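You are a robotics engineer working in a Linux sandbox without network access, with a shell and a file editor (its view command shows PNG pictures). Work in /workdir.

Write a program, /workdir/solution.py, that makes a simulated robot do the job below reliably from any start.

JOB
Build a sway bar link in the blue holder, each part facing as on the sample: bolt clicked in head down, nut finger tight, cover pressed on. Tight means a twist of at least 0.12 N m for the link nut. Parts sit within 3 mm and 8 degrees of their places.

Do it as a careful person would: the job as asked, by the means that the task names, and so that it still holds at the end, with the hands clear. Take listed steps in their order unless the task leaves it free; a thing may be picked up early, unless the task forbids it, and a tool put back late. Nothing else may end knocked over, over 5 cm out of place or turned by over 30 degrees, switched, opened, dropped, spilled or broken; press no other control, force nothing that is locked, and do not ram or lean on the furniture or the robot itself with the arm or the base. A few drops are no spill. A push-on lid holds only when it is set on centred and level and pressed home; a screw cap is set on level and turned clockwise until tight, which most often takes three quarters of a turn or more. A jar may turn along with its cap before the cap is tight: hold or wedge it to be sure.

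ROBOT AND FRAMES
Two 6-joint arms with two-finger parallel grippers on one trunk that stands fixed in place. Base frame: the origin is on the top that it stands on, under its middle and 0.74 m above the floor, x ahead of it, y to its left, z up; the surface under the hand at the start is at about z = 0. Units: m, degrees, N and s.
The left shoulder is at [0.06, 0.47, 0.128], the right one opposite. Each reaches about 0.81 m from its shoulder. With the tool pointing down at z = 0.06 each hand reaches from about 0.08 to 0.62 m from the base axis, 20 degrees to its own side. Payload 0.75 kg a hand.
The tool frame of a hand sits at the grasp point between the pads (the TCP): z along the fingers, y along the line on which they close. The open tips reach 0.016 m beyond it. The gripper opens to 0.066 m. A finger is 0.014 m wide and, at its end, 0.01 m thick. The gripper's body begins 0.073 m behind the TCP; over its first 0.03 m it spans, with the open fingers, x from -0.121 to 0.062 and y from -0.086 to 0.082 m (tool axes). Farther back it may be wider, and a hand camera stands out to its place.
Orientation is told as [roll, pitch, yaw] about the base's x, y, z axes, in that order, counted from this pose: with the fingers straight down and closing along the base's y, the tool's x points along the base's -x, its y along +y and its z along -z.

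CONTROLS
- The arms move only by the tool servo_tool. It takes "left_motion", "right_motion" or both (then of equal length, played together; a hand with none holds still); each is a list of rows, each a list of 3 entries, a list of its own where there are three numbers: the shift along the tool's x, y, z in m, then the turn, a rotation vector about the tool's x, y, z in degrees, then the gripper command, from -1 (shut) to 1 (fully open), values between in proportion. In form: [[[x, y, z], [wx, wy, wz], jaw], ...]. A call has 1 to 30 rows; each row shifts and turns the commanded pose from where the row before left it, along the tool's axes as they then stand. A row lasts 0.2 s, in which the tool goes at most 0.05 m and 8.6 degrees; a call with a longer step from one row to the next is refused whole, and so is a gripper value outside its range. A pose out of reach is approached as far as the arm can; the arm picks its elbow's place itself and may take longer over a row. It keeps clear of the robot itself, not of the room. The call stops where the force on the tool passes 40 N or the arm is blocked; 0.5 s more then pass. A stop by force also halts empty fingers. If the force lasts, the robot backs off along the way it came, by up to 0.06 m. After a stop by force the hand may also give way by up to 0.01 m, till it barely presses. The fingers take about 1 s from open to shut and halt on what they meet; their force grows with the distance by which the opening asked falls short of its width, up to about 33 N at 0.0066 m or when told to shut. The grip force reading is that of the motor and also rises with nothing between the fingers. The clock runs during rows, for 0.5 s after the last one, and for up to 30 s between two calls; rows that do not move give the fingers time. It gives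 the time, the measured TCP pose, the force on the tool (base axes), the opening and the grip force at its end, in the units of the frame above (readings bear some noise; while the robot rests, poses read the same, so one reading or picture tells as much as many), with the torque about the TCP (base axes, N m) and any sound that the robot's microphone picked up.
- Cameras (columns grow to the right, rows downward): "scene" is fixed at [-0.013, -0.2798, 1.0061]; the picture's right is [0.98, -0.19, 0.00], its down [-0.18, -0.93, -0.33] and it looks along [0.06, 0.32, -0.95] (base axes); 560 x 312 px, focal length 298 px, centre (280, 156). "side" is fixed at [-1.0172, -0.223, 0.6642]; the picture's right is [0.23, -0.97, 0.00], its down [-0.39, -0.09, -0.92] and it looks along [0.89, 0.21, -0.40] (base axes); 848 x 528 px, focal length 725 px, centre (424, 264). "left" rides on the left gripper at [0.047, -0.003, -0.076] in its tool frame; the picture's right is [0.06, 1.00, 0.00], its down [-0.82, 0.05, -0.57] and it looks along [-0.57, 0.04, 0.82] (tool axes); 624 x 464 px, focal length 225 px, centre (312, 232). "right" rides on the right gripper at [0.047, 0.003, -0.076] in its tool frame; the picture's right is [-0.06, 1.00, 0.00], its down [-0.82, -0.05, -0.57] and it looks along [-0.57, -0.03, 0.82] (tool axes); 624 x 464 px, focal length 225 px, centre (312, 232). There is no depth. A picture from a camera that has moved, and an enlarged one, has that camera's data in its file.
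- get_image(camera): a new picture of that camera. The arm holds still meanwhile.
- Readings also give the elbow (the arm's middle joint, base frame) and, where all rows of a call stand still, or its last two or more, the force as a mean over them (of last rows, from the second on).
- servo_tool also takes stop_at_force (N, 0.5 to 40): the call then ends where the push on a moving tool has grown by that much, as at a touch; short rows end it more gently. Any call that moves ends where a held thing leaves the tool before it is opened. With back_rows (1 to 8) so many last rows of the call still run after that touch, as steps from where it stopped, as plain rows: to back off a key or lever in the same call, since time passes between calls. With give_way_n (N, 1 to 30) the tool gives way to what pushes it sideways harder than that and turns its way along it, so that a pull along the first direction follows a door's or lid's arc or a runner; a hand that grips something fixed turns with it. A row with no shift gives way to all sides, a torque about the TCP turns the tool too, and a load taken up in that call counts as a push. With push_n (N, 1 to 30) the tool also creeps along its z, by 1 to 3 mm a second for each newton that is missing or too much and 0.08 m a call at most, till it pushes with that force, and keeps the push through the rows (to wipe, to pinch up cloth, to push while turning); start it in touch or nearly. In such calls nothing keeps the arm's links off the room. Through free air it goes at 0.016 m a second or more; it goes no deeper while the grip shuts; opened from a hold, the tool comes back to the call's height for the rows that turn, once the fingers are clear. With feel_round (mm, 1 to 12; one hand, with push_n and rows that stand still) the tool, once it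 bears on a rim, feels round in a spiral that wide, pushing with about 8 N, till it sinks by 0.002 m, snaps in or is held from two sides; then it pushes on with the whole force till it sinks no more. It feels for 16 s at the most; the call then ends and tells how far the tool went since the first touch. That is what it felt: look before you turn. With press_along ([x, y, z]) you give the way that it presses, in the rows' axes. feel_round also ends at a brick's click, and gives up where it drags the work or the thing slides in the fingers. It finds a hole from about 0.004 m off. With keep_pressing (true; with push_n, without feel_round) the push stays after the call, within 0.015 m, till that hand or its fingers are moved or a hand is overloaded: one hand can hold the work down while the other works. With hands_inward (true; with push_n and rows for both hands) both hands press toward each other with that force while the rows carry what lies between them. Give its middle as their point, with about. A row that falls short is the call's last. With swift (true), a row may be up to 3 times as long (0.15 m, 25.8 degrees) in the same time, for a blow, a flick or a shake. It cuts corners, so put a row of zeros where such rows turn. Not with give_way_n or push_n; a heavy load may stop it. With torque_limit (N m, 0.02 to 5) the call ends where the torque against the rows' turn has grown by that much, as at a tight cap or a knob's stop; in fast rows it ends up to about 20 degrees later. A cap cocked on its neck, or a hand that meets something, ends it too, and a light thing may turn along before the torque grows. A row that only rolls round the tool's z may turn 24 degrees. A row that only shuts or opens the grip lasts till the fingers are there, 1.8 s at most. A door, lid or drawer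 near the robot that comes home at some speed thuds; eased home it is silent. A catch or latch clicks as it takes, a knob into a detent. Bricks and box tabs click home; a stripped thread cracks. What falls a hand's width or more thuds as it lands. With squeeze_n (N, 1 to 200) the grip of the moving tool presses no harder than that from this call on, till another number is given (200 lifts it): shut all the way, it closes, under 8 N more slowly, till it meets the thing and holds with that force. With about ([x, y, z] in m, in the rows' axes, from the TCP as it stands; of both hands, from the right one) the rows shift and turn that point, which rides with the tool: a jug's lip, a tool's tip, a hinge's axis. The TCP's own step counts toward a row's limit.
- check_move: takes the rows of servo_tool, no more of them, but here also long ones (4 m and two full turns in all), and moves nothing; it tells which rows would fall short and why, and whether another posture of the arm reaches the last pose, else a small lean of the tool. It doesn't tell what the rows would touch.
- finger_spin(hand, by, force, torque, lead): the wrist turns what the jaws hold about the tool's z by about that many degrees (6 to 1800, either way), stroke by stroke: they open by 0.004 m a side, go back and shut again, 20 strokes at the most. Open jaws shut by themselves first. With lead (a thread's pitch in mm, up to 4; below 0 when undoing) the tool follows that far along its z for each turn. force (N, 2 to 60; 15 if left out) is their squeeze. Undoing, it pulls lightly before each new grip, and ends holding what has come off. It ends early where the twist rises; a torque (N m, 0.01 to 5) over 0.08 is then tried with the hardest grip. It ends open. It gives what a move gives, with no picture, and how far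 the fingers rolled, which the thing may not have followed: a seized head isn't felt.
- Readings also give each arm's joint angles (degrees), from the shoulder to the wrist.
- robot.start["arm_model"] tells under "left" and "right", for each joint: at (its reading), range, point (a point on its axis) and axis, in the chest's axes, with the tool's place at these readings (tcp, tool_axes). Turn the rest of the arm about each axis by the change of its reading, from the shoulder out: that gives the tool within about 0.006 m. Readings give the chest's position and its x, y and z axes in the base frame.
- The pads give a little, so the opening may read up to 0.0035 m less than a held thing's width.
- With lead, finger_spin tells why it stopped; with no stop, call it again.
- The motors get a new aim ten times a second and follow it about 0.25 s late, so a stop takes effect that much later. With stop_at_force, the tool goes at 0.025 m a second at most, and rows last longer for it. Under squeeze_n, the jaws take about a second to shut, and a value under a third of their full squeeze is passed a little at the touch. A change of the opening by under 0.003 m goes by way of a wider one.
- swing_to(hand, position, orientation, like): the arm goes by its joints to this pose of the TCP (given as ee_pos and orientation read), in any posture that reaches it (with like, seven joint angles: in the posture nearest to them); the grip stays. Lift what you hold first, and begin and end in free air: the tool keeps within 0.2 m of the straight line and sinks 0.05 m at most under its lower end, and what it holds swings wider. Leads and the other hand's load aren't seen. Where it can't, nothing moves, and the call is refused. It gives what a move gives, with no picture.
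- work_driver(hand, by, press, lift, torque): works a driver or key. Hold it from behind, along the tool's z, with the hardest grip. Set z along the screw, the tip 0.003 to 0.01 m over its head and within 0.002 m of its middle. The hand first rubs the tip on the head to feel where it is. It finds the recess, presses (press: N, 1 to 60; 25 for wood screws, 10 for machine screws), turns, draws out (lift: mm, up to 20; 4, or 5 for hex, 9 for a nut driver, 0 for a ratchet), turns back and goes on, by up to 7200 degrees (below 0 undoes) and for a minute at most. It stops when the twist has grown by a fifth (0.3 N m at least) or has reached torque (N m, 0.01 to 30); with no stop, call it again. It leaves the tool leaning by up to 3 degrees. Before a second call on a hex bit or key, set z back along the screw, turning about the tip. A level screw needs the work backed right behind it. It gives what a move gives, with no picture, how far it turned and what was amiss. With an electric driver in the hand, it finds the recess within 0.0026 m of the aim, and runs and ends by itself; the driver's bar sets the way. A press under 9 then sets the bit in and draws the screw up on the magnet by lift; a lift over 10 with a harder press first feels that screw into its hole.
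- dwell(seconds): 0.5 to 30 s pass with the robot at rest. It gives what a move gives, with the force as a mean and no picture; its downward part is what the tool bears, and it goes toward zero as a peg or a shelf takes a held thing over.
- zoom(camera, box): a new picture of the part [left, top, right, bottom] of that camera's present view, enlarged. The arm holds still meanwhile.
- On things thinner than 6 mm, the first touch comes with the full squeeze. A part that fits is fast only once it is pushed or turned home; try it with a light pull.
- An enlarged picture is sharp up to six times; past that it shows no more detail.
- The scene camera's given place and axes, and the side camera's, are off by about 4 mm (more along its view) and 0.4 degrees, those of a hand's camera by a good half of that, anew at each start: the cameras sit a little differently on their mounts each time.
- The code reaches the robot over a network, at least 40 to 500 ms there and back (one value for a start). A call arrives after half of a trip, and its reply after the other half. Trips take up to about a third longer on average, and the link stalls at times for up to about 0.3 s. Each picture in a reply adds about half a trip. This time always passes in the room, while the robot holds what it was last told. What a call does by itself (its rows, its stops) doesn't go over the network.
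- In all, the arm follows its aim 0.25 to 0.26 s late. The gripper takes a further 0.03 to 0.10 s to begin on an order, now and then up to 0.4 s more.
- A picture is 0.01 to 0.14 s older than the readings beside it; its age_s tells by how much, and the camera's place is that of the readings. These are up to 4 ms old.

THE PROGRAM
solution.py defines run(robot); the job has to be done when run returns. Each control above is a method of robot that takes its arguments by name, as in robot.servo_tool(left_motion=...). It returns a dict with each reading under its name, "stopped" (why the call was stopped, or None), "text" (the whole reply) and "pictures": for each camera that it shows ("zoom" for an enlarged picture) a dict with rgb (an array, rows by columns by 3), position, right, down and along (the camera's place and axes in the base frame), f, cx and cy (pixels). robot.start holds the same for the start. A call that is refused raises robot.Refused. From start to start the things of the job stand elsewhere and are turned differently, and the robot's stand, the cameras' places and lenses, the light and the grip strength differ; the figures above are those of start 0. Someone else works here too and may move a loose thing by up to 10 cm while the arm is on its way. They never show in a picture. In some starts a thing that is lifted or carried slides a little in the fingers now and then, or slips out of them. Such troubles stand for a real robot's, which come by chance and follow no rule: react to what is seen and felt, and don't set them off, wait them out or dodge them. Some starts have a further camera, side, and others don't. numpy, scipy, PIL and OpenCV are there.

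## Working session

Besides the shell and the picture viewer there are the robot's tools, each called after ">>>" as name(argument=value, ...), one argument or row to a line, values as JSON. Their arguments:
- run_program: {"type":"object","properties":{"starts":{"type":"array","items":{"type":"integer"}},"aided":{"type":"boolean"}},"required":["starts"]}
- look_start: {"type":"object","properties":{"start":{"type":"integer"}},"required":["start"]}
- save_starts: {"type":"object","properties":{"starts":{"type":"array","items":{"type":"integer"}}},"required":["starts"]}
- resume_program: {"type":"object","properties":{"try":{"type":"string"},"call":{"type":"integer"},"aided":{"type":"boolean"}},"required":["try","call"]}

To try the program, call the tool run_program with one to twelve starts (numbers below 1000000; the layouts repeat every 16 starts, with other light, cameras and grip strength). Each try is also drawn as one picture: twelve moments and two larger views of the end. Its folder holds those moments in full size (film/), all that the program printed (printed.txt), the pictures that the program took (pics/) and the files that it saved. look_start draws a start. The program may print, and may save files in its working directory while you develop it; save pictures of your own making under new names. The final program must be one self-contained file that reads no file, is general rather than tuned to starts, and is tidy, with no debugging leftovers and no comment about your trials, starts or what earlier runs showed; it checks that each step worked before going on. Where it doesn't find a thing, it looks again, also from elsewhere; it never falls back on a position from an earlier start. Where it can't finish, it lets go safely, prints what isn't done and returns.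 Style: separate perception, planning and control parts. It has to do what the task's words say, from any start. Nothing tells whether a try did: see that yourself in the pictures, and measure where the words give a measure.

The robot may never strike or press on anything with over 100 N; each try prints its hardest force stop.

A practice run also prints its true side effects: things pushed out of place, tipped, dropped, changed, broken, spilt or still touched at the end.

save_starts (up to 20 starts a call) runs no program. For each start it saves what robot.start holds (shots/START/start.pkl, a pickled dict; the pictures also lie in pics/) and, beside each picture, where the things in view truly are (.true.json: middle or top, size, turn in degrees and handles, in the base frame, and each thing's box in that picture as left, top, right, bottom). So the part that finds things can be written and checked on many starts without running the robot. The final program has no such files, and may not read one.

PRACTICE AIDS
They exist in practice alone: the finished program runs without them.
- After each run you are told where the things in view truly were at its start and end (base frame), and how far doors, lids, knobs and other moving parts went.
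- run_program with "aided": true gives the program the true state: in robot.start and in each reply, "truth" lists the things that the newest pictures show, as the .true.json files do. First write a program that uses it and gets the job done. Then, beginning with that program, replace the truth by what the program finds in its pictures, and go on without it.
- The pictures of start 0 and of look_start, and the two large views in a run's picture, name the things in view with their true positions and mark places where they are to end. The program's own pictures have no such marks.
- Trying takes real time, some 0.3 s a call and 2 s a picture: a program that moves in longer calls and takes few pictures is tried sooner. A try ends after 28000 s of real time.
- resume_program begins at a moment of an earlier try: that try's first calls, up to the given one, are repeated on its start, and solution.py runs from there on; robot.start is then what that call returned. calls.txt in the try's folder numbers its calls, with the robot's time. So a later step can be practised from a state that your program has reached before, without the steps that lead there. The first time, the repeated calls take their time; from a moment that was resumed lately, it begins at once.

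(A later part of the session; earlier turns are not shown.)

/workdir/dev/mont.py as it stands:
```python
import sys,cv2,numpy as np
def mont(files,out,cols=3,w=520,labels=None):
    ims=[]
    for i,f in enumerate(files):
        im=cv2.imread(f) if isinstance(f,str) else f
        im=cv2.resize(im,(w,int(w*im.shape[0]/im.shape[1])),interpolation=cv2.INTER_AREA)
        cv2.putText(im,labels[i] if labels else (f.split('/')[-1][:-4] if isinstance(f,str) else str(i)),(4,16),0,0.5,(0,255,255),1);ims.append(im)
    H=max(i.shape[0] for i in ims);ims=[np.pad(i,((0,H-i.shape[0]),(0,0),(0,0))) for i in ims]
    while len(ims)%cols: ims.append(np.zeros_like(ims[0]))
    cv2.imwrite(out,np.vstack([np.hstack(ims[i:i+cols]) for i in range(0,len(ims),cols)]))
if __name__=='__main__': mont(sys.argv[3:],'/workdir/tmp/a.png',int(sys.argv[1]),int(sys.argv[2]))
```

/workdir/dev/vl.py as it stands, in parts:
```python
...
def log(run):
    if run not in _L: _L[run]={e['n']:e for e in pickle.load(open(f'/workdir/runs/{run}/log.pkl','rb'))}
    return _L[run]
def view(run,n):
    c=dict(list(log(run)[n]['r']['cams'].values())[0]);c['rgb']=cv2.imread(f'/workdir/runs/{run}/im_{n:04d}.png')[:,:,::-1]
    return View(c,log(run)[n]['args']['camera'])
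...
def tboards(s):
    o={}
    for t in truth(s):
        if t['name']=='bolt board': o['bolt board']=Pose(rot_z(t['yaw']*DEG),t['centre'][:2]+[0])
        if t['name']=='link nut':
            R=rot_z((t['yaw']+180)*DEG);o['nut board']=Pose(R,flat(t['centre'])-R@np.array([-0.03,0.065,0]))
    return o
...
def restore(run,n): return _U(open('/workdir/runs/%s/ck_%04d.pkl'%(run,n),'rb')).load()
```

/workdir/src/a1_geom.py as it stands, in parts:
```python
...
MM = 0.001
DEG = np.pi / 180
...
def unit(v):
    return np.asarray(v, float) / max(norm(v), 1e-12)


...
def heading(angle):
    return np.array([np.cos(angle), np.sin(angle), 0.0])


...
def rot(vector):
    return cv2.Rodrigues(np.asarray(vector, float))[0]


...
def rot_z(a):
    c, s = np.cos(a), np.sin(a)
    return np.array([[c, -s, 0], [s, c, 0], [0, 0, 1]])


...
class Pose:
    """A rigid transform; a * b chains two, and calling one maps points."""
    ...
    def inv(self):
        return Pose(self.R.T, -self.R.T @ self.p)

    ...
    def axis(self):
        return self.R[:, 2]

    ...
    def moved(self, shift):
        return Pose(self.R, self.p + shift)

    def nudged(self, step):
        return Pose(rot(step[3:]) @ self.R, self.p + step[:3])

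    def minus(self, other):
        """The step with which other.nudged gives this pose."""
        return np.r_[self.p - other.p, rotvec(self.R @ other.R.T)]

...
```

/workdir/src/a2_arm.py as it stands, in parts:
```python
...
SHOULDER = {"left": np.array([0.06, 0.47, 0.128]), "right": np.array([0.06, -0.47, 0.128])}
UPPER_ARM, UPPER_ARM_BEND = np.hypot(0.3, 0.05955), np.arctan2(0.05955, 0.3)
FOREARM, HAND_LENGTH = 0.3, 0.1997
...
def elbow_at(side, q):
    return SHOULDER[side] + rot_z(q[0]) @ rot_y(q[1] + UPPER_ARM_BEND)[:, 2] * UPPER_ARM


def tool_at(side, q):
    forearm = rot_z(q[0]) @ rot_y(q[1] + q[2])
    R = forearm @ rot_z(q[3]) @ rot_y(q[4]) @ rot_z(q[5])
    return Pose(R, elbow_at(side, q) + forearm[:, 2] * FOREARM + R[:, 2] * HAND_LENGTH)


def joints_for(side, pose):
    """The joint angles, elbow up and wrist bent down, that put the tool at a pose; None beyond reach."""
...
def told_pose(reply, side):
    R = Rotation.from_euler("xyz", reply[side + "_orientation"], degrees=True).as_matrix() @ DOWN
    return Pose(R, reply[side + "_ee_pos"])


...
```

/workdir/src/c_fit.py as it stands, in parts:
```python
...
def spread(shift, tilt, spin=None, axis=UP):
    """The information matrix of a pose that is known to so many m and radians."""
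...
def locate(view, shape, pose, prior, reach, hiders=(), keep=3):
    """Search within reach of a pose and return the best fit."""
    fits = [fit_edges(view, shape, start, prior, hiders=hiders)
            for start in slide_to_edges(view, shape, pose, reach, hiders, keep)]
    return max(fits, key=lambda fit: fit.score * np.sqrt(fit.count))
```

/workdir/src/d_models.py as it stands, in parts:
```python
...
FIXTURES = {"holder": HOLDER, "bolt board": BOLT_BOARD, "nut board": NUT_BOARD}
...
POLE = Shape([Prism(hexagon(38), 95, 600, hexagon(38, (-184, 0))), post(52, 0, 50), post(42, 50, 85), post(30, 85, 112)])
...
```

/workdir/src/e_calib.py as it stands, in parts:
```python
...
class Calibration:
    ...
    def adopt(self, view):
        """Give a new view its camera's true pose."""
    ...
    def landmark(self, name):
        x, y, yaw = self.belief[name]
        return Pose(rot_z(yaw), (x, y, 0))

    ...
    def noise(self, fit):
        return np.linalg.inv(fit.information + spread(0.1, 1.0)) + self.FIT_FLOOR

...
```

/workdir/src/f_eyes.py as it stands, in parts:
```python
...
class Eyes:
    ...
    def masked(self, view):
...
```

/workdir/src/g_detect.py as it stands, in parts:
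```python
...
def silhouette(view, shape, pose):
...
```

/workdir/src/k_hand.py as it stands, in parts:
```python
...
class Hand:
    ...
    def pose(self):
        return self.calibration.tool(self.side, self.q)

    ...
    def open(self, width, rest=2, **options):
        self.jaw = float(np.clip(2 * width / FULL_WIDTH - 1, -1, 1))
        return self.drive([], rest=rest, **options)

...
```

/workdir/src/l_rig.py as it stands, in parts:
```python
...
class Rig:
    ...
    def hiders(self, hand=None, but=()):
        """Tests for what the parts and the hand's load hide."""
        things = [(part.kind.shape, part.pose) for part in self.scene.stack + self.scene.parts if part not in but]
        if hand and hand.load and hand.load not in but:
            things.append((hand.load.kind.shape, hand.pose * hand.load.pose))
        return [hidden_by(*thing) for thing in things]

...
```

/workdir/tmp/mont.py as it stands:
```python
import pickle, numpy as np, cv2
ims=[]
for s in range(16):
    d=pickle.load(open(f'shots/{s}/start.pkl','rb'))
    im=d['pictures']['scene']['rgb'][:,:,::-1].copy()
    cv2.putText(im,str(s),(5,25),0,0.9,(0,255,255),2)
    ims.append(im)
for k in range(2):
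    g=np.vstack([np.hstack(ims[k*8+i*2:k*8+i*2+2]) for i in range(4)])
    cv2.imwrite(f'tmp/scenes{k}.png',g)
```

```bash
cd /workdir/runs; cat 009_start29/notes.txt | cut -c1-200
```

```text
[39] [83.51 13.62 77.31 -3.12 88.08 22.69] [83.35 13.52 78.64 -3.12 88.15 22.68]
[40] still cmd [0. 0. 0. 0. 0. 0.] read [ 0.04  0.06 -0.07  0.05 -0.12  0.04] xyz [-0.38  0.8  -0.08] F [ -1.2 -13.7  -3.8]
[41] still cmd [0. 0. 0. 0. 0. 0.] read [ 0.05  0.12 -0.17  0.05 -0.07  0.05] xyz [-0.37  1.1   0.02] F [ -0.4 -12.1  -3.3]
[42] still cmd [0. 0. 0. 0. 0. 0.] read [ 0.06  0.16 -0.25  0.05 -0.04  0.06] xyz [-0.47  1.3   0.12] F [ -0.9 -10.9  -2.1]
[43] still cmd [0. 0. 0. 0. 0. 0.] read [ 0.08  0.11 -0.18  0.02 -0.15  0.09] xyz [-0.47  1.39  0.11] F [ -1.1 -10.7  -1.9]
[44] still cmd [0. 0. 0. 0. 0. 0.] read [ 0.1   0.15 -0.23  0.02 -0.13  0.1 ] xyz [-0.56  1.59  0.11] F [ 0.3 -9.8 -1.7]
[45] still cmd [0. 0. 0. 0. 0. 0.] read [ 0.1   0.19 -0.31  0.02 -0.1   0.1 ] xyz [-0.56  1.79  0.21] F [ 0.2 -8.9 -1.1]
[46] still10 cmd [0. 0. 0. 0. 0. 0.] read [ 0.1   0.2  -0.32  0.07 -0.22  0.1 ] xyz [-0.64  2.29  0.23] F [-0.6 -7.  -0.6]
[47] still10 cmd [0. 0. 0. 0. 0. 0.] read [ 0.11  0.25 -0.38  0.07 -0.22  0.02] xyz [-0.74  2.59  0.13] F [-0.4 -6.1 -0.3]
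[48] still10 cmd [0. 0. 0. 0. 0. 0.] read [ 0.13  0.29 -0.4   0.07 -0.24  0.04] xyz [-0.83  2.79 -0.07] F [ 0.1 -5.4  0. ]
[49] dwell cmd [0. 0. 0. 0. 0. 0.] read [ 0.14  0.31 -0.39  0.07 -0.27  0.05] xyz [-0.93  2.89 -0.27] F [-0.1 -5.   0.1]
[50] dwell cmd [0. 0. 0. 0. 0. 0.] read [ 0.16  0.35 -0.43  0.07 -0.27  0.07] xyz [-1.02  3.09 -0.37] F [-0.8 -4.6  0.5]
[51] j0 cmd [0.07 0.   0.   0.   0.   0.  ] read [ 0.16  0.37 -0.44  0.07 -0.28  0.17] xyz [-1.02  3.19 -0.47] F [-0.4 -7.9 -1.6]
[52] j0 cmd [0.14 0.   0.   0.   0.   0.  ] read [ 0.16  0.39 -0.47  0.07 -0.27  0.17] xyz [-1.02  3.29 -0.47] F [-1.1 -8.  -1.4]
[53] j0 cmd [0.21 0.   0.   0.   0.   0.  ] read [ 0.18  0.42 -0.51  0.07 -0.26 -0.01] xyz [-1.11  3.49 -0.47] F [-1.3 -3.9  1.4]
[54] j0 cmd [0.28 0.   0.   0.   0.   0.  ] read [ 0.2   0.44 -0.52  0.07 -0.27  0.  ] xyz [-1.21  3.59 -0.57] F [ 0.1 -2.8  0.4]
[55] j0 cmd [0.35 0.   0.   0.   0.   0.  ] read [ 0.3   0.44 -0.54  0.07 -0.26  0.01] xyz [-2.01  3.69 -0.47] F [-0.2 -3.2  1.2]
[56] j0 cmd [0.42 0.   0.   0.   0.   0.  ] read [ 0.32  0.46 -0.55  0.07 -0.27  0.03] xyz [-2.11  3.79 -0.56] F [ 1.5 -2.5  1. ]
[57] j0 cmd [0.49 0.   0.   0.   0.   0.  ] read [ 0.33  0.47 -0.57  0.07 -0.26 -0.06] xyz [-2.21  3.89 -0.56] F [-0.6 -8.4 -2.3]
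[58] j0 cmd [0.56 0.   0.   0.   0.   0.  ] read [ 0.54  0.51 -0.62  0.07 -0.25 -0.06] xyz [-3.71  4.28 -0.56] F [ 0.2 -4.   0.2]
[59] j0 cmd [0.63 0.   0.   0.   0.   0.  ] read [ 0.67  0.49 -0.57  0.07 -0.27  0.08] xyz [-4.71  4.28 -0.66] F [ 0.5 -4.2  0.3]
[60] j0 cmd [0.7 0.  0.  0.  0.  0. ] read [ 0.68  0.51 -0.58  0.07 -0.28  0.09] xyz [-4.81  4.38 -0.76] F [ 0.3 -2.6  0. ]
[61] j0 cmd [0.63 0.   0.   0.   0.   0.  ] read [ 0.7   0.51 -0.56  0.07 -0.3   0.11] xyz [-4.91  4.38 -0.86] F [ 0.  -2.4  0.1]
[62] j0 cmd [0.56 0.   0.   0.   0.   0.  ] read [ 0.7   0.53 -0.59  0.07 -0.29  0.11] xyz [-4.91  4.48 -0.86] F [ 0.2 -2.5 -0.2]
[63] j0 cmd [0.49 0.   0.   0.   0.   0.  ] read [ 0.7   0.53 -0.57  0.07 -0.31  0.11] xyz [-4.91  4.48 -0.96] F [-0.9 -3.  -0.2]
[64] j0 cmd [0.42 0.   0.   0.   0.   0.  ] read [ 0.68  0.53 -0.58  0.07 -0.31  0.1 ] xyz [-4.81  4.48 -0.96] F [-1.4 -7.5 -3.2]
[65] j0 cmd [0.35 0.   0.   0.   0.   0.  ] read [ 0.64  0.53 -0.59  0.16 -0.33  0.05] xyz [-4.8   4.59 -0.84] F [-1.1 -6.2 -2.4]
[66] j0 cmd [0.28 0.   0.   0.   0.   0.  ] read [ 0.47  0.56 -0.6   0.16 -0.36 -0.02] xyz [-3.5   4.6  -1.04] F [-0.7 -6.  -0.6]
[67] j0 cmd [0.21 0.   0.   0.   0.   0.  ] read [ 0.47  0.58 -0.63  0.16 -0.35 -0.02] xyz [-3.49  4.69 -1.04] F [-0.9 -4.3 -0.1]
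[68] j0 cmd [0.14 0.   0.   0.   0.   0.  ] read [ 0.46  0.59 -0.63  0.16 -0.34  0.07] xyz [-3.39  4.69 -1.04] F [-1.  -4.5 -0.4]
[69] j0 cmd [0.07 0.   0.   0.   0.   0.  ] read [ 0.31  0.6  -0.72  0.16 -0.29 -0.18] xyz [-2.29  4.69 -0.74] F [-1.7 -5.8 -1.5]
[70] j0 cmd [0. 0. 0. 0. 0. 0.] read [ 0.31  0.6  -0.72  0.16 -0.29 -0.18] xyz [-2.29  4.69 -0.74] F [-1.3 -5.9 -0.9]
[71] j0 cmd [-0.07  0.    0.    0.    0.    0.  ] read [ 0.25  0.62 -0.73  0.16 -0.29 -0.05] xyz [-1.79  4.69 -0.84] F [-1.2  3.9  3.3]
[72] j0 cmd [-0.14  0.    0.    0.    0.    0.  ] read [ 0.02  0.65 -0.71  0.16 -0.34 -0.07] xyz [-0.08  4.6  -1.14] F [-1.5 -8.6 -3.2]
[73] j0 cmd [-0.21  0.    0.    0.    0.    0.  ] read [-0.04  0.67 -0.73  0.16 -0.33 -0.04] xyz [ 0.42  4.6  -1.14] F [-1.7 -6.4 -3.1]
[74] j0 cmd [-0.28  0.    0.    0.    0.    0.  ] read [-0.06  0.65 -0.76  0.16 -0.28 -0.06] xyz [ 0.52  4.5  -0.84] F [-1.2 -5.9 -2.6]
[75] j1 cmd [-0.28  0.1   0.    0.    0.    0.  ] read [-0.09  0.61 -0.73  0.12 -0.37  0.02] xyz [ 0.93  4.59 -0.75] F [ -1.7 -10.9  -3.5]
[76] j1 cmd [-0.28  0.2   0.    0.    0.    0.  ] read [-0.15  0.69 -0.86  0.16 -0.23 -0.05] xyz [ 1.23  4.59 -0.64] F [ -2.4 -13.6  -5.6]
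[77] j1 cmd [-0.28  0.3   0.    0.    0.    0.  ] read [-0.16  0.73 -0.97  0.16 -0.15 -0.06] xyz [ 1.33  4.79 -0.34] F [ -2.2 -14.9  -5.8]
[78] j1 cmd [-0.28  0.4   0.    0.    0.    0.  ] read [-0.15  0.79 -1.01  0.16 -0.18 -0.06] xyz [ 1.34  5.09 -0.64] F [-0.5 -8.6 -1. ]
[79] j1 cmd [-0.28  0.5   0.    0.    0.    0.  ] read [-0.2   0.82 -1.03  0.2  -0.09 -0.11] xyz [ 1.54  4.9  -0.73] F [-1.1 -9.   0.3]
[80] j1 cmd [-0.28  0.6   0.    0.    0.    0.  ] read [-0.18  0.82 -0.97  0.16 -0.25 -0.08] xyz [ 1.54  5.19 -1.04] F [-0.2 -4.5  2. ]
[81] j1 cmd [-0.28  0.7   0.    0.    0.    0.  ] read [-0.15  1.15 -1.03  0.13 -0.07 -0.05] xyz [ 1.44  5.21 -3.25] F [ -2.2 -12.6  -4.8]
[82] j1 cmd [-0.28  0.8   0.    0.    0.    0.  ] read [-0.17  1.22 -1.05  0.17 -0.03 -0.08] xyz [ 1.45  5.22 -3.64] F [-1.4 -5.5  0.5]
[83] j1 cmd [-0.28  0.9   0.    0.    0.    0.  ] read [-0.17  1.22 -1.03  0.17 -0.05 -0.07] xyz [ 1.45  5.22 -3.74] F [-0.6 -4.2  0.3]
[84] j1 cmd [-0.28  1.    0.    0.    0.    0.  ] read [-0.18  1.22 -1.    0.17 -0.08 -0.09] xyz [ 1.55  5.22 -3.94] F [-0.8 -1.1  4.1]
[85] j2 cmd [-0.28  1.    0.1   0.    0.    0.  ] read [-0.18  1.23 -0.95  0.17 -0.14 -0.08] xyz [ 1.55  5.22 -4.24] F [-0.6 -1.   5. ]
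[86] j2 cmd [-0.28  1.    0.2   0.    0.    0.  ] read [-0.17  1.25 -0.95  0.17 -0.15 -0.07] xyz [ 1.45  5.32 -4.34] F [-0.7 -0.2  4.7]
[87] j2 cmd [-0.28  1.    0.3   0.    0.    0.  ] read [-0.19  1.64 -1.05  0.19 -0.14 -0.09] xyz [ 1.67  6.05 -6.83] F [ -1.3 -10.6  -2.3]
[88] j2 cmd [-0.28  1.    0.4   0.    0.    0.  ] read [-0.17  1.72 -1.1   0.14 -0.03 -0.07] xyz [ 1.67  5.94 -7.15] F [-0.2 -1.2  2.5]
[89] j2 cmd [-0.28  1.    0.5   0.    0.    0.  ] read [-0.15  1.65 -0.91  0.14 -0.15 -0.05] xyz [ 1.46  5.65 -7.65] F [ 0.5 -2.3  1.7]
[90] j2 cmd [-0.28  1.    0.6   0.    0.    0.  ] read [-0.14  1.7  -0.8   0.12 -0.08 -0.04] xyz [ 1.35  5.06 -8.56] F [0.1 4.8 4.6]
[91] j2 cmd [-0.28  1.    0.7   0.    0.    0.  ] read [-0.15  1.77 -0.44  0.14 -0.2  -0.04] xyz [  1.23   4.19 -10.96] F [0.5 6.2 5.4]
[92] j2 cmd [-0.28  1.    0.8   0.    0.    0.  ] read [-0.15  1.73 -0.31  0.14 -0.29 -0.04] xyz [  1.22   4.   -11.36] F [0.8 5.3 5.1]
[93] j2 cmd [-0.28  1.    0.9   0.    0.    0.  ] read [-0.08  1.78 -0.35 -0.13 -0.18  0.04] xyz [  1.62   3.77 -11.52] F [-0.2 -9.8 -3.5]
[94] j2 cmd [-0.28  1.    1.    0.    0.    0.  ] read [-0.08  1.78 -0.35 -0.13 -0.18  0.04] xyz [  1.62   3.77 -11.52] F [0. 1. 3.]
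[95] down cmd [-0.28  1.01  1.18 -0.   -0.19  0.01] read [-0.08  1.64 -0.09 -0.13 -0.3   0.05] xyz [  1.5    3.08 -11.83] F [0.  2.2 2.7]
[96] down cmd [-0.28  1.02  1.35 -0.   -0.37  0.02] read [-0.1   1.69 -0.12 -0.09 -0.23  0.02] xyz [  1.5    2.99 -12.02] F [-0.4  4.   5.3]
[97] down cmd [-0.28  1.03  1.52 -0.   -0.56  0.03] read [-0.08  1.76 -0.01 -0.15 -0.28  0.05] xyz [  1.49   2.79 -13.13] F [0.7 4.9 5.6]
[98] down cmd [-0.28  1.05  1.7  -0.   -0.74  0.04] read [-0.05  1.73  0.23 -0.15 -0.48  0.09] xyz [  1.29   2.61 -14.13] F [1.  2.8 4. ]
[99] down cmd [-0.28  1.06  1.87 -0.   -0.93  0.05] read [-0.13  1.79  0.23 -0.06 -0.6  -0.09] xyz [  1.61   3.02 -14.61] F [0.9 5.2 5.2]
[100] down cmd [-0.28  1.07  2.04 -0.   -1.11  0.06] read [-0.09  1.78  0.47 -0.1  -0.92 -0.03] xyz [  1.51   3.23 -15.82] F [0.9 3.9 5.6]
[101] down cmd [-0.28  1.09  2.21 -0.   -1.3   0.07] read [-0.04  1.76  0.91 -0.15 -1.2   0.04] xyz [  1.2    2.55 -17.94] F [1.2 5.  5.5]
[102] down cmd [-0.28  1.1   2.38 -0.   -1.48  0.08] read [-0.06  1.81  0.89 -0.11 -1.15  0.01] xyz [  1.2    2.46 -18.23] F [0.8 3.6 5.1]
[103] down cmd [-0.28  1.12  2.55 -0.   -1.67  0.09] read [-0.13  1.82  1.04 -0.06 -1.44 -0.04] xyz [  1.62   2.87 -19.12] F [1.8 3.6 5.6]
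[104] down cmd [-0.28  1.14  2.72 -0.01 -1.85  0.1 ] read [-0.04  1.83  1.27 -0.1  -1.76  0.06] xyz [  1.13   3.18 -20.33] F [1.2 2.9 5.4]
[105] down cmd [-0.28  1.15  2.88 -0.01 -2.03  0.11] read [-0.04  1.84  1.31 -0.1  -1.81  0.07] xyz [  1.13   3.18 -20.63] F [0.7 3.3 4.8]
[106] down cmd [-0.28  1.17  3.05 -0.01 -2.22  0.12] read [-0.05  1.91  1.34 -0.1  -1.91  0.06] xyz [  1.24   3.49 -21.33] F [0.9 3.4 5.3]
[107] down cmd [-0.28  1.19  3.22 -0.01 -2.4   0.13] read [-0.03  1.86  1.55 -0.14 -2.16  0.1 ] xyz [  1.24   3.49 -22.03] F [0.3 2.4 5.6]
[108] down cmd [-0.28  1.21  3.38 -0.01 -2.58  0.14] read [-0.07  1.86  1.64 -0.05 -2.29  0.06] xyz [  1.25   3.61 -22.51] F [0.4 3.3 6.7]
[109] down4slow cmd [-0.28  1.29  4.03 -0.01 -3.31  0.18] read [-0.02  1.91  2.48 -0.1  -3.04  0.16] xyz [  0.95   2.96 -27.24] F [0.1 2.9 5.1]
[110] down4slow cmd [-0.28  1.38  4.67 -0.02 -4.04  0.22] read [-0.04  1.94  2.94 -0.09 -3.76  0.17] xyz [  1.19   3.59 -29.93] F [0.3 1.6 5.3]
[111] down4slow cmd [-0.28  1.48  5.29 -0.02 -4.76  0.26] read [-0.04  1.99  3.68 -0.1  -4.55  0.23] xyz [  1.1    3.33 -34.14] F [-0.3  1.3  5.5]
[112] down4slow cmd [-0.28  1.59  5.9  -0.02 -5.48  0.3 ] read [-0.08  1.95  4.49 -0.05 -5.45  0.13] xyz [  1.22   3.08 -38.04] F [0.1 0.9 6.2]
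[113] down4slow cmd [-0.28  1.71  6.5  -0.03 -6.2   0.34] read [-0.09  2.02  5.32 -0.11 -6.22  0.26] xyz [  1.43   2.23 -42.86] F [-0.1  1.3  5.1]
[114] down4slow cmd [-0.28  1.84  7.08 -0.04 -6.91  0.38] read [-0.12  2.07  5.84 -0.12 -6.79  0.27] xyz [  1.65   1.97 -45.97] F [-0.2  1.7  6.4]
[115] down4fast cmd [-0.28  1.98  7.66 -0.04 -7.62  0.42] read [-0.15  2.17  6.51 -0.07 -7.7   0.19] xyz [  1.69   2.21 -50.17] F [-0.7  1.1  6.4]
[116] down4fast cmd [-0.28  2.13  8.22 -0.05 -8.33  0.46] read [-0.18  2.37  6.94 -0.04 -8.23  0.18] xyz [  1.82   2.25 -53.87] F [-0.7  1.3  6.2]
[117] down4fast cmd [-0.28  2.29  8.77 -0.06 -9.04  0.5 ] read [-0.16  2.5   7.4  -0.05 -8.83  0.23] xyz [  1.74   2.29 -57.28] F [-0.5  1.3  5.6]
[118] down4fast cmd [-0.28  2.45  9.3  -0.06 -9.74  0.54] read [-0.16  2.55  8.08 -0.09 -9.64  0.28] xyz [  1.88   2.02 -61.1 ] F [1.1 1.2 5. ]
```

```bash
cd /workdir/dev; cat > g17.py <<'E'
from vl import *
R='008_start29';rig=restore(R,173);cal=rig.calibration;D=[]
L=log(R);ns=sorted(L);qs={}
for n in ns:
    e=L[n]
    if e['fn']=='servo_tool': qs[n]=joints_for('right',told_pose(e['r'],'right'))
    if e['fn']=='zoom':
        k=e['tag'];v=rig.eyes.masked(cal.adopt(view(R,n)));v.blind|=silhouette(v,POLE,Pose());f=locate(v,FIXTURES[k],cal.landmark(k),spread(30*MM,5*DEG),6*MM,rig.hiders())
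        # last direction of travel from the rows
        rows=L[n-1]['args']['right_motion'];T=told_pose(L[n-1]['r'],'right');P=T
        for r in rows[::-1][:2]: P=P*Pose(rot(np.array(r[1])*DEG),r[0]).inv
        D.append(dict(n=n,k=k,q=v.q,seen=v.pose.inv*f.pose,N=cal.noise(f),way=v.q-joints_for('right',P),ja=np.array(L[n-1]['r']['right_joint angles']),score=f.score))
pickle.dump([{**d,'seen':(d['seen'].R,d['seen'].p)} for d in D],open('../tmp/D.pkl','wb'))
E
python3 g17.py; cat > g18.py <<'E'
from vl import *
from scipy.optimize import least_squares
D=pickle.load(open('../tmp/D.pkl','rb'));rig=restore('008_start29',173);cal=rig.calibration;M0=cal.told_mount['right']
for d in D: d['seen']=Pose(*d['seen']);d['W']=np.linalg.cholesky(np.linalg.inv(d['N'])).T
def run(G):
    sig={'off':[2*DEG]*6,'mount':[4*MM]*3+[.3*DEG]*3,'holder':[1*MM,1*MM,5*DEG],'nut board':[1*MM,1*MM,5*DEG],'sag':[1*DEG]*3,'back':[.3*DEG]*6,'gain':[0.02]*6,'base':[3*MM]*3+[.5*DEG]*3,'h1':[.5*DEG]*12,'h2':[.5*DEG]*12,'scale':[.02]*2,'len':[3*MM]*3}
    G=['off','mount','holder','nut board']+G;ix={};n=0
    for g in G: ix[g]=slice(n,n+len(sig[g]));n+=len(sig[g])
    S=np.concatenate([sig[g] for g in G]);L0={'holder':np.array([.12,-.05,0]),'nut board':np.array([.134,-.228,-95*DEG])};L0['holder'][2]=cal.belief['holder'][2]
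    def res(x):
        x=x*S;o=[];P={g:x[ix[g]] if g in ix else np.zeros(len(sig[g])) for g in sig}
        for d in D:
            q=d['q'];T0=tool_at('right',q);fa=np.sin(q[1]+q[2]);
            s=P['off']+P['back']*np.sign(d['way'])+P['gain']*(q-np.array([80,10,80,0,90,0])*DEG)+P['h1'][:6]*np.sin(q)+P['h1'][6:]*np.cos(q)+P['h2'][:6]*np.sin(2*q)+P['h2'][6:]*np.cos(2*q)
            s=s+np.r_[0,P['sag'][0]*(0.6*np.sin(q[1]+UPPER_ARM_BEND)+0.4*fa),P['sag'][1]*fa,0,P['sag'][2]*(T0.axis@heading(q[0])),0]
            T=tool_at('right',q+s);el=elbow_at('right',q);T=T.moved(unit(el-SHOULDER['right'])*P['len'][0]+unit(T0.p-T0.axis*HAND_LENGTH-el)*P['len'][1])
            B=Pose(rot(P['base'][3:]),SHOULDER['right']+P['base'][:3])*Pose(None,-SHOULDER['right'])
            se=Pose(d['seen'].R,d['seen'].p*(1+P['scale'][int(d['k']=='holder')]))
            l=L0[d['k']]+P[d['k']];o.append((B*T*M0.nudged(P['mount'])*se).minus(Pose(rot_z(l[2]),(l[0],l[1],0))))
        return np.array(o),P
    f=lambda x:np.r_[np.concatenate([d['W']@r for d,r in zip(D,res(x)[0])]),x]
    r=least_squares(f,np.zeros(n),loss='soft_l1',f_scale=2,diff_step=None,max_nfev=12);o,P=res(r.x)
    print(G[4:],'cost %.0f'%r.cost,'rms',np.sqrt((o**2).mean(0))*np.repeat([1000,1/DEG],3))
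    for g in G[4:]+['off']: print('   ',g,P[g]/DEG if g not in('base','gain','scale','len') else P[g]*(np.repeat([1000,1/DEG],3) if g=='base' else 1000))
    return o
for G in ([],['sag'],['back'],['gain'],['base'],['h1'],['h2'],['scale'],['len'],['sag','back','scale'],['sag','back','scale','h1','h2','base']): o=run(G)
E
python3 g18.py
```

```text
[] cost 23523 rms [ 1.98  1.52  1.07  0.94  1.62 68.78]
    off [-0.34 -0.34 -0.16  2.57  0.23 -5.39]
['sag'] cost 23524 rms [ 1.96  1.52  1.06  0.94  1.61 68.78]
    sag [-0.07  0.11  0.05]
    off [-0.36 -0.3  -0.26  2.59  0.22 -5.38]
['back'] cost 23495 rms [ 1.97  1.66  1.05  0.99  1.61 68.69]
    back [ 0.02  0.03  0.01 -0.05 -0.11 -0.05]
    off [-0.41 -0.4  -0.18  2.61  0.28 -5.57]
['gain'] cost 23465 rms [ 1.94  1.52  1.07  0.89  1.56 68.71]
    gain [ 4.26 -0.93  0.12  2.85 -0.07 -5.13]
    off [-0.35 -0.36 -0.2   2.58  0.3  -5.38]
['base'] cost 23397 rms [ 1.96  1.49  1.06  0.99  1.34 68.85]
    base [ 3.51 -0.34  1.07 -0.04  0.37 -0.  ]
    off [-0.   -0.32 -0.16  2.67  0.23 -5.3 ]
['h1'] cost 23562 rms [ 1.96  1.51  1.09  0.93  1.62 68.9 ]
    h1 [-0.   -0.02 -0.02  0.01  0.12 -0.08 -0.07 -0.07 -0.03  0.15  0.06 -0.09]
    off [-0.33 -0.26 -0.21  2.42  0.18 -5.37]
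['h2'] cost 23602 rms [ 1.95  1.54  1.13  0.93  1.68 69.03]
    h2 [-0.04  0.01 -0.05 -0.01  0.18  0.03  0.01 -0.18  0.07  0.14 -0.2   0.03]
    off [-0.24 -0.15 -0.36  2.36  0.28 -5.37]
['scale'] cost 23563 rms [ 1.9   1.62  1.01  0.91  1.56 69.21]
    scale [ -3.05 -13.56]
    off [-0.36  0.04 -0.43  2.61  0.37 -5.22]
['len'] cost 23528 rms [ 2.04  1.5   1.04  0.94  1.63 68.84]
    len [ 1.41 -0.32  0.  ]
    off [-0.32 -0.33 -0.07  2.56  0.14 -5.41]
['sag', 'back', 'scale'] cost 23527 rms [ 1.93  1.78  1.    0.95  1.58 69.01]
    sag [ 0.11  0.06 -0.21]
    back [-0.01 -0.   -0.01 -0.05 -0.13 -0.05]
    scale [ -2.51 -12.96]
    off [-0.36 -0.06 -0.46  2.61  0.37 -5.43]
['sag', 'back', 'scale', 'h1', 'h2', 'base'] cost 35311 rms [  0.94   1.12   0.84   0.42   0.85 108.48]
    sag [-0.02 -0.01  0.05]
    back [ 0.02 -0.    0.01  0.01 -0.06 -0.01]
    scale [-4.18 -8.04]
    h1 [-0.02  0.   -0.01  0.    0.03 -0.01 -0.02 -0.03  0.01  0.15  0.01 -0.03]
    h2 [-0.04  0.01  0.02 -0.    0.05  0.02  0.02 -0.06  0.02  0.14 -0.06 -0.01]
    base [ 0.78 -0.33  0.53  0.    0.09 -0.02]
    off [-0.34 -0.26 -0.14  2.47  0.17 -1.48]
```

```bash
cd /workdir/dev; sed -i "s/L0\['holder'\]\[2\]=cal.belief\['holder'\]\[2\]/L0['holder'][2]=cal.belief['holder'][2];L0['nut board'][2]=cal.belief['nut board'][2]/" g18.py; cat >> g18.py <<'E'
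o=run(['sag','back','scale'])
for d,r in zip(D,o): print(d['n'],d['k'][:3],np.round(d['q']/DEG),np.sign(d['way']),r*np.repeat([1000,1/DEG],3),round(d['score'],2))
E
python3 g18.py
```

```text
[] cost 200 rms [0.53 0.63 0.77 0.39 0.57 0.13]
    off [-0.7  -0.39 -0.04  2.76  0.04  0.53]
['sag'] cost 199 rms [0.53 0.64 0.77 0.39 0.57 0.13]
    sag [0.02 0.25 0.07]
    off [-0.7  -0.41 -0.24  2.76  0.01  0.52]
['back'] cost 188 rms [0.51 0.62 0.77 0.38 0.57 0.13]
    back [ 0.03  0.05 -0.01 -0.   -0.01  0.02]
    off [-0.71 -0.47  0.08  2.77  0.03  0.5 ]
['gain'] cost 194 rms [0.52 0.64 0.77 0.37 0.56 0.14]
    gain [ 2.77  0.99 -1.69 -1.23 -1.81  0.06]
    off [-0.7  -0.54  0.21  2.76  0.    0.52]
['base'] cost 174 rms [0.5  0.62 0.77 0.39 0.44 0.13]
    base [-0.11 -0.66  1.08 -0.12  0.42 -0.04]
    off [-0.71 -0.52 -0.01  2.68 -0.    0.43]
['h1'] cost 192 rms [0.53 0.64 0.77 0.37 0.56 0.15]
    h1 [ 0.09  0.05  0.17 -0.07 -0.21 -0.02 -0.14 -0.23  0.08  0.11  0.07  0.06]
    off [-0.77 -0.32  0.07  2.66  0.16  0.5 ]
['h2'] cost 190 rms [0.52 0.65 0.77 0.36 0.55 0.15]
    h2 [-0.06  0.03  0.04 -0.07  0.06 -0.06 -0.07 -0.13 -0.09  0.05  0.11 -0.03]
    off [-0.77 -0.46  0.17  2.72  0.06  0.53]
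['scale'] cost 183 rms [0.51 0.64 0.74 0.38 0.56 0.14]
    scale [ 0.79 -4.38]
    off [-0.7  -0.12 -0.28  2.77  0.14  0.5 ]
['len'] cost 198 rms [0.54 0.64 0.77 0.39 0.56 0.13]
    len [-0.87 -0.57  0.  ]
    off [-0.71 -0.35 -0.07  2.77  0.04  0.52]
['sag', 'back', 'scale'] cost 174 rms [0.48 0.64 0.76 0.36 0.55 0.14]
    sag [ 0.09 -0.16  0.07]
    back [ 0.02  0.03 -0.01  0.01 -0.01  0.01]
    scale [ 0.83 -4.23]
    off [-0.72 -0.27 -0.    2.78  0.13  0.5 ]
['sag', 'back', 'scale', 'h1', 'h2', 'base'] cost 146 rms [0.43 0.61 0.77 0.34 0.44 0.13]
    sag [-0.39 -0.02 -0.02]
    back [ 0.01  0.03 -0.01  0.    0.01  0.03]
    scale [-3.13 -8.55]
    h1 [-0.08 -0.04 -0.11  0.25  0.02 -0.04  0.08 -0.03 -0.08  0.03 -0.11  0.09]
    h2 [-0.03  0.17  0.14 -0.16  0.21  0.   -0.13 -0.05 -0.09  0.06  0.09 -0.09]
    base [-0.24  0.29  0.99  0.02  0.35 -0.05]
    off [-0.79 -0.14  0.21  2.59  0.04  0.33]
['sag', 'back', 'scale'] cost 174 rms [0.48 0.64 0.76 0.36 0.55 0.14]
    sag [ 0.09 -0.16  0.07]
    back [ 0.02  0.03 -0.01  0.01 -0.01  0.01]
    scale [ 0.83 -4.23]
    off [-0.72 -0.27 -0.    2.78  0.13  0.5 ]
104 hol [  84.   19.   79.   -4.   83. -107.] [ 1.  1. -1. -1.  1. -1.] [ 0.14  0.01  0.05  0.18 -1.42 -0.05] 0.57
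106 hol [ 79.  16.  86.  -3.  79. -83.] [-1. -1.  1.  1. -1.  1.] [-0.27  0.24 -0.27 -0.5  -0.97  0.04] 0.64
108 hol [ 90. -15. 130. -15.  42.  25.] [ 1. -1.  1. -1. -1.  1.] [ 0.25 -0.61  0.29  0.6  -0.01 -0.05] 0.45
110 hol [86. 19. 87. -3. 75. 61.] [-1.  1. -1.  1.  1.  1.] [ 0.57  0.27 -0.24  0.44 -0.76  0.09] 0.51
112 hol [86. 23. 79. -4. 79. 85.] [ 1.  1. -1. -1.  1.  1.] [-0.03 -0.2   0.12 -0.48 -0.66 -0.33] 0.5
114 hol [ 70. -24. 154.  59.  15. -75.] [-1. -1.  1.  1. -1. -1.] [ 0.21 -0.11  0.17  0.48 -0.13  0.44] 0.47
116 nut [ 68. -31. 112.  -3.  98. -28.] [-1. -1. -1. -1.  1.  1.] [ 0.03  0.07  0.   -0.18 -0.01  0.03] 0.71
118 nut [102.   0.  92. -20. 107. -44.] [ 1.  1. -1. -1.  1. -1.] [-0.39 -0.26 -0.19 -0.21 -0.13 -0.  ] 0.81
120 nut [ 76. -18. 119.  -3.  78. 103.] [-1. -1.  1.  1. -1.  1.] [ 0.01 -0.01  0.26 -0.02 -0.06 -0.07] 0.81
123 nut [  67.  -12.   98.   -3.   94. -118.] [-1.  1. -1. -1.  1. -1.] [ 0.08 -0.37  0.24  0.17  0.13 -0.02] 0.78
125 nut [  20.   -6.   93.   16.  110. -129.] [-1.  1. -1.  1.  1. -1.] [-0.3   0.51 -0.26  0.   -0.12  0.05] 0.68
128 nut [ 83. -19. 105.  -3.  94.  90.] [ 1. -1.  1. -1. -1.  1.] [-0.39 -0.02 -0.25 -0.11 -0.09  0.01] 0.81
130 hol [86. 16. 86. -3. 78. 98.] [ 1.  1. -1. -1. -1.  1.] [ 0.32  0.25 -0.44  0.29 -0.85  0.08] 0.49
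132 hol [ 78.  10.  88.  -3.  84. -42.] [-1. -1.  1.  1.  1. -1.] [ 0.23 -0.19  0.38  0.05 -0.38 -0.08] 0.54
134 hol [84.  6. 91. -3. 85. 39.] [ 1. -1.  1.  1.  1.  1.] [-0.03  0.8  -0.7   0.89 -0.96  0.11] 0.56
136 hol [89. 11. 78. -3. 91. 68.] [ 1.  1. -1. -1.  1.  1.] [-0.77 -0.28  0.91  0.02 -0.18 -0.03] 0.55
138 hol [ 80.  10.  86.  -3.  85. -51.] [-1. -1.  1.  1. -1. -1.] [ 0.28 -0.58  0.71  0.05 -0.1  -0.05] 0.6
140 hol [ 61.   0. 111.  22.  60. -72.] [-1. -1.  1.  1. -1. -1.] [-0.35  0.76 -0.25  0.19 -0.43 -0.11] 0.66
142 nut [ 79. -16. 104.  -3.  92.  37.] [ 1. -1. -1. -1.  1.  1.] [-0.19 -0.16  0.1  -0.3  -0.06  0.06] 0.79
144 nut [ 83. -23. 125.  -3.  77.  80.] [ 1. -1.  1.  1. -1.  1.] [ 0.17  0.02 -0.03 -0.31 -0.05 -0.02] 0.8
146 nut [  69.  -16.  108.   -3.   89. -118.] [-1.  1. -1. -1.  1. -1.] [ 0.17  0.05  0.02 -0.05  0.15 -0.03] 0.79
148 nut [ 74. -28. 113.  -2.  95. -23.] [ 1. -1.  1.  1.  1.  1.] [-0.19 -0.07  0.21 -0.12 -0.03  0.05] 0.69
150 nut [  64.  -17.  120.   -3.   77. -122.] [-1.  1.  1. -1. -1. -1.] [ 0.54  0.08  0.27 -0.23  0.21 -0.07] 0.76
152 nut [101. -17. 121. -23.  91. -53.] [ 1.  1.  1. -1.  1.  1.] [-0.2   0.07 -0.32 -0.51 -0.18 -0.1 ] 0.78
154 hol [ 58.  -5. 111.  22.  68. -79.] [-1.  1. -1.  1. -1. -1.] [-0.68  0.97 -1.25  0.16 -0.48 -0.18] 0.65
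156 hol [ 63.  -7. 121.  22.  54. -66.] [ 1. -1.  1. -1. -1.  1.] [ 2.16 -3.04  3.8  -0.82 -0.58  0.44] 0.45
158 hol [  81.   21.   81.   -3.   79. -122.] [ 1.  1. -1. -1.  1. -1.] [-0.21 -0.09  0.03 -0.05 -1.26 -0.02] 0.59
160 hol [ 84. -15. 138. -14.  33.  21.] [ 1. -1.  1. -1. -1.  1.] [ 0.18 -0.21 -0.46  0.34  0.   -0.01] 0.53
162 hol [84. 18. 91. -3. 72. 68.] [ 1.  1. -1.  1.  1.  1.] [ 0.26  0.43 -0.37  0.47 -0.82  0.1 ] 0.51
164 hol [ 78.  10.  90.  -3.  80. -71.] [-1. -1. -1.  1.  1. -1.] [-0.06  0.07 -0.03 -0.5  -1.15 -0.01] 0.62
166 nut [ 85. -22. 126.  -3.  75.  86.] [ 1. -1.  1.  1. -1.  1.] [ 0.22  0.24 -0.14 -0.23 -0.09 -0.03] 0.81
168 nut [ 42.  -8.  94.  17. 109.  55.] [-1.  1. -1.  1.  1. -1.] [-0.14  0.52 -0.12 -0.28  0.23  0.07] 0.8
170 nut [ 84. -27. 113.  -3.  93.  63.] [ 1. -1.  1. -1. -1.  1.] [ 0.04 -0.5   0.07 -0.34  0.01  0.03] 0.82
172 nut [ 77. -29. 128.  -3.  81.  -6.] [-1. -1.  1.  1. -1. -1.] [ 0.46  0.14  0.17 -0.16  0.04 -0.01] 0.67
```

```bash
cd /workdir/dev; cat > g19.py <<'E'
from vl import *
rig=restore('007_start29',38);T=tool_at('right',rig.hands['right'].aim);L=log('008_start29');X=[]
for n in sorted(L):
    e=L[n]
    if e['fn']!='servo_tool': continue
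    qs=[joints_for('right',T)]
    for r in e['args']['right_motion']: T=T*Pose(rot(np.array(r[1])*DEG),r[0]);qs.append(joints_for('right',T))
    q=joints_for('right',told_pose(e['r'],'right'))
    if n>102 and len(qs)>3: X.append((q,qs[-1]-q,qs[-1]-qs[-3]))
q,lag,way=(np.array(x) for x in zip(*X));fa=np.sin(q[:,1]+q[:,2]);hd=np.array([tool_at('right',a).axis@heading(a[0]) for a in q])
for j in range(6):
    for sg in (1,-1):
        m=sg*way[:,j]>0.25*DEG
        if m.sum()<3: continue
        A=np.c_[np.ones(len(q)),{1:np.c_[np.sin(q[:,1]+UPPER_ARM_BEND),hd],2:np.c_[fa,hd],4:hd}.get(j,np.zeros((len(q),0)))][m]
        c=np.linalg.lstsq(A,lag[m,j]/DEG,rcond=None)[0];print(j,sg,m.sum(),'mean %.2f sd %.2f'%(lag[m,j].mean()/DEG,lag[m,j].std()/DEG),c,'res %.2f'%(lag[m,j]/DEG-A@c).std())
E
python3 g19.py
```

```text
0 1 17 mean 0.34 sd 0.23 [0.34] res 0.23
0 -1 15 mean -0.15 sd 0.12 [-0.15] res 0.12
1 1 14 mean -0.07 sd 0.17 [ 0.04 -0.28  0.62] res 0.14
1 -1 19 mean -1.80 sd 0.41 [-1.77 -1.53 -0.43] res 0.12
2 1 16 mean 0.15 sd 0.23 [-0.19  0.28  0.64] res 0.20
2 -1 15 mean -0.85 sd 0.25 [-6.11  5.32 -0.45] res 0.21
3 1 9 mean 0.38 sd 0.21 [0.38] res 0.21
3 -1 12 mean -0.28 sd 0.16 [-0.28] res 0.16
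4 1 17 mean 0.34 sd 0.17 [ 0.31 -0.42] res 0.17
4 -1 16 mean -0.39 sd 0.21 [-0.35 -0.31] res 0.20
5 1 19 mean 0.57 sd 0.29 [0.57] res 0.29
5 -1 15 mean -0.26 sd 0.19 [-0.26] res 0.19
```

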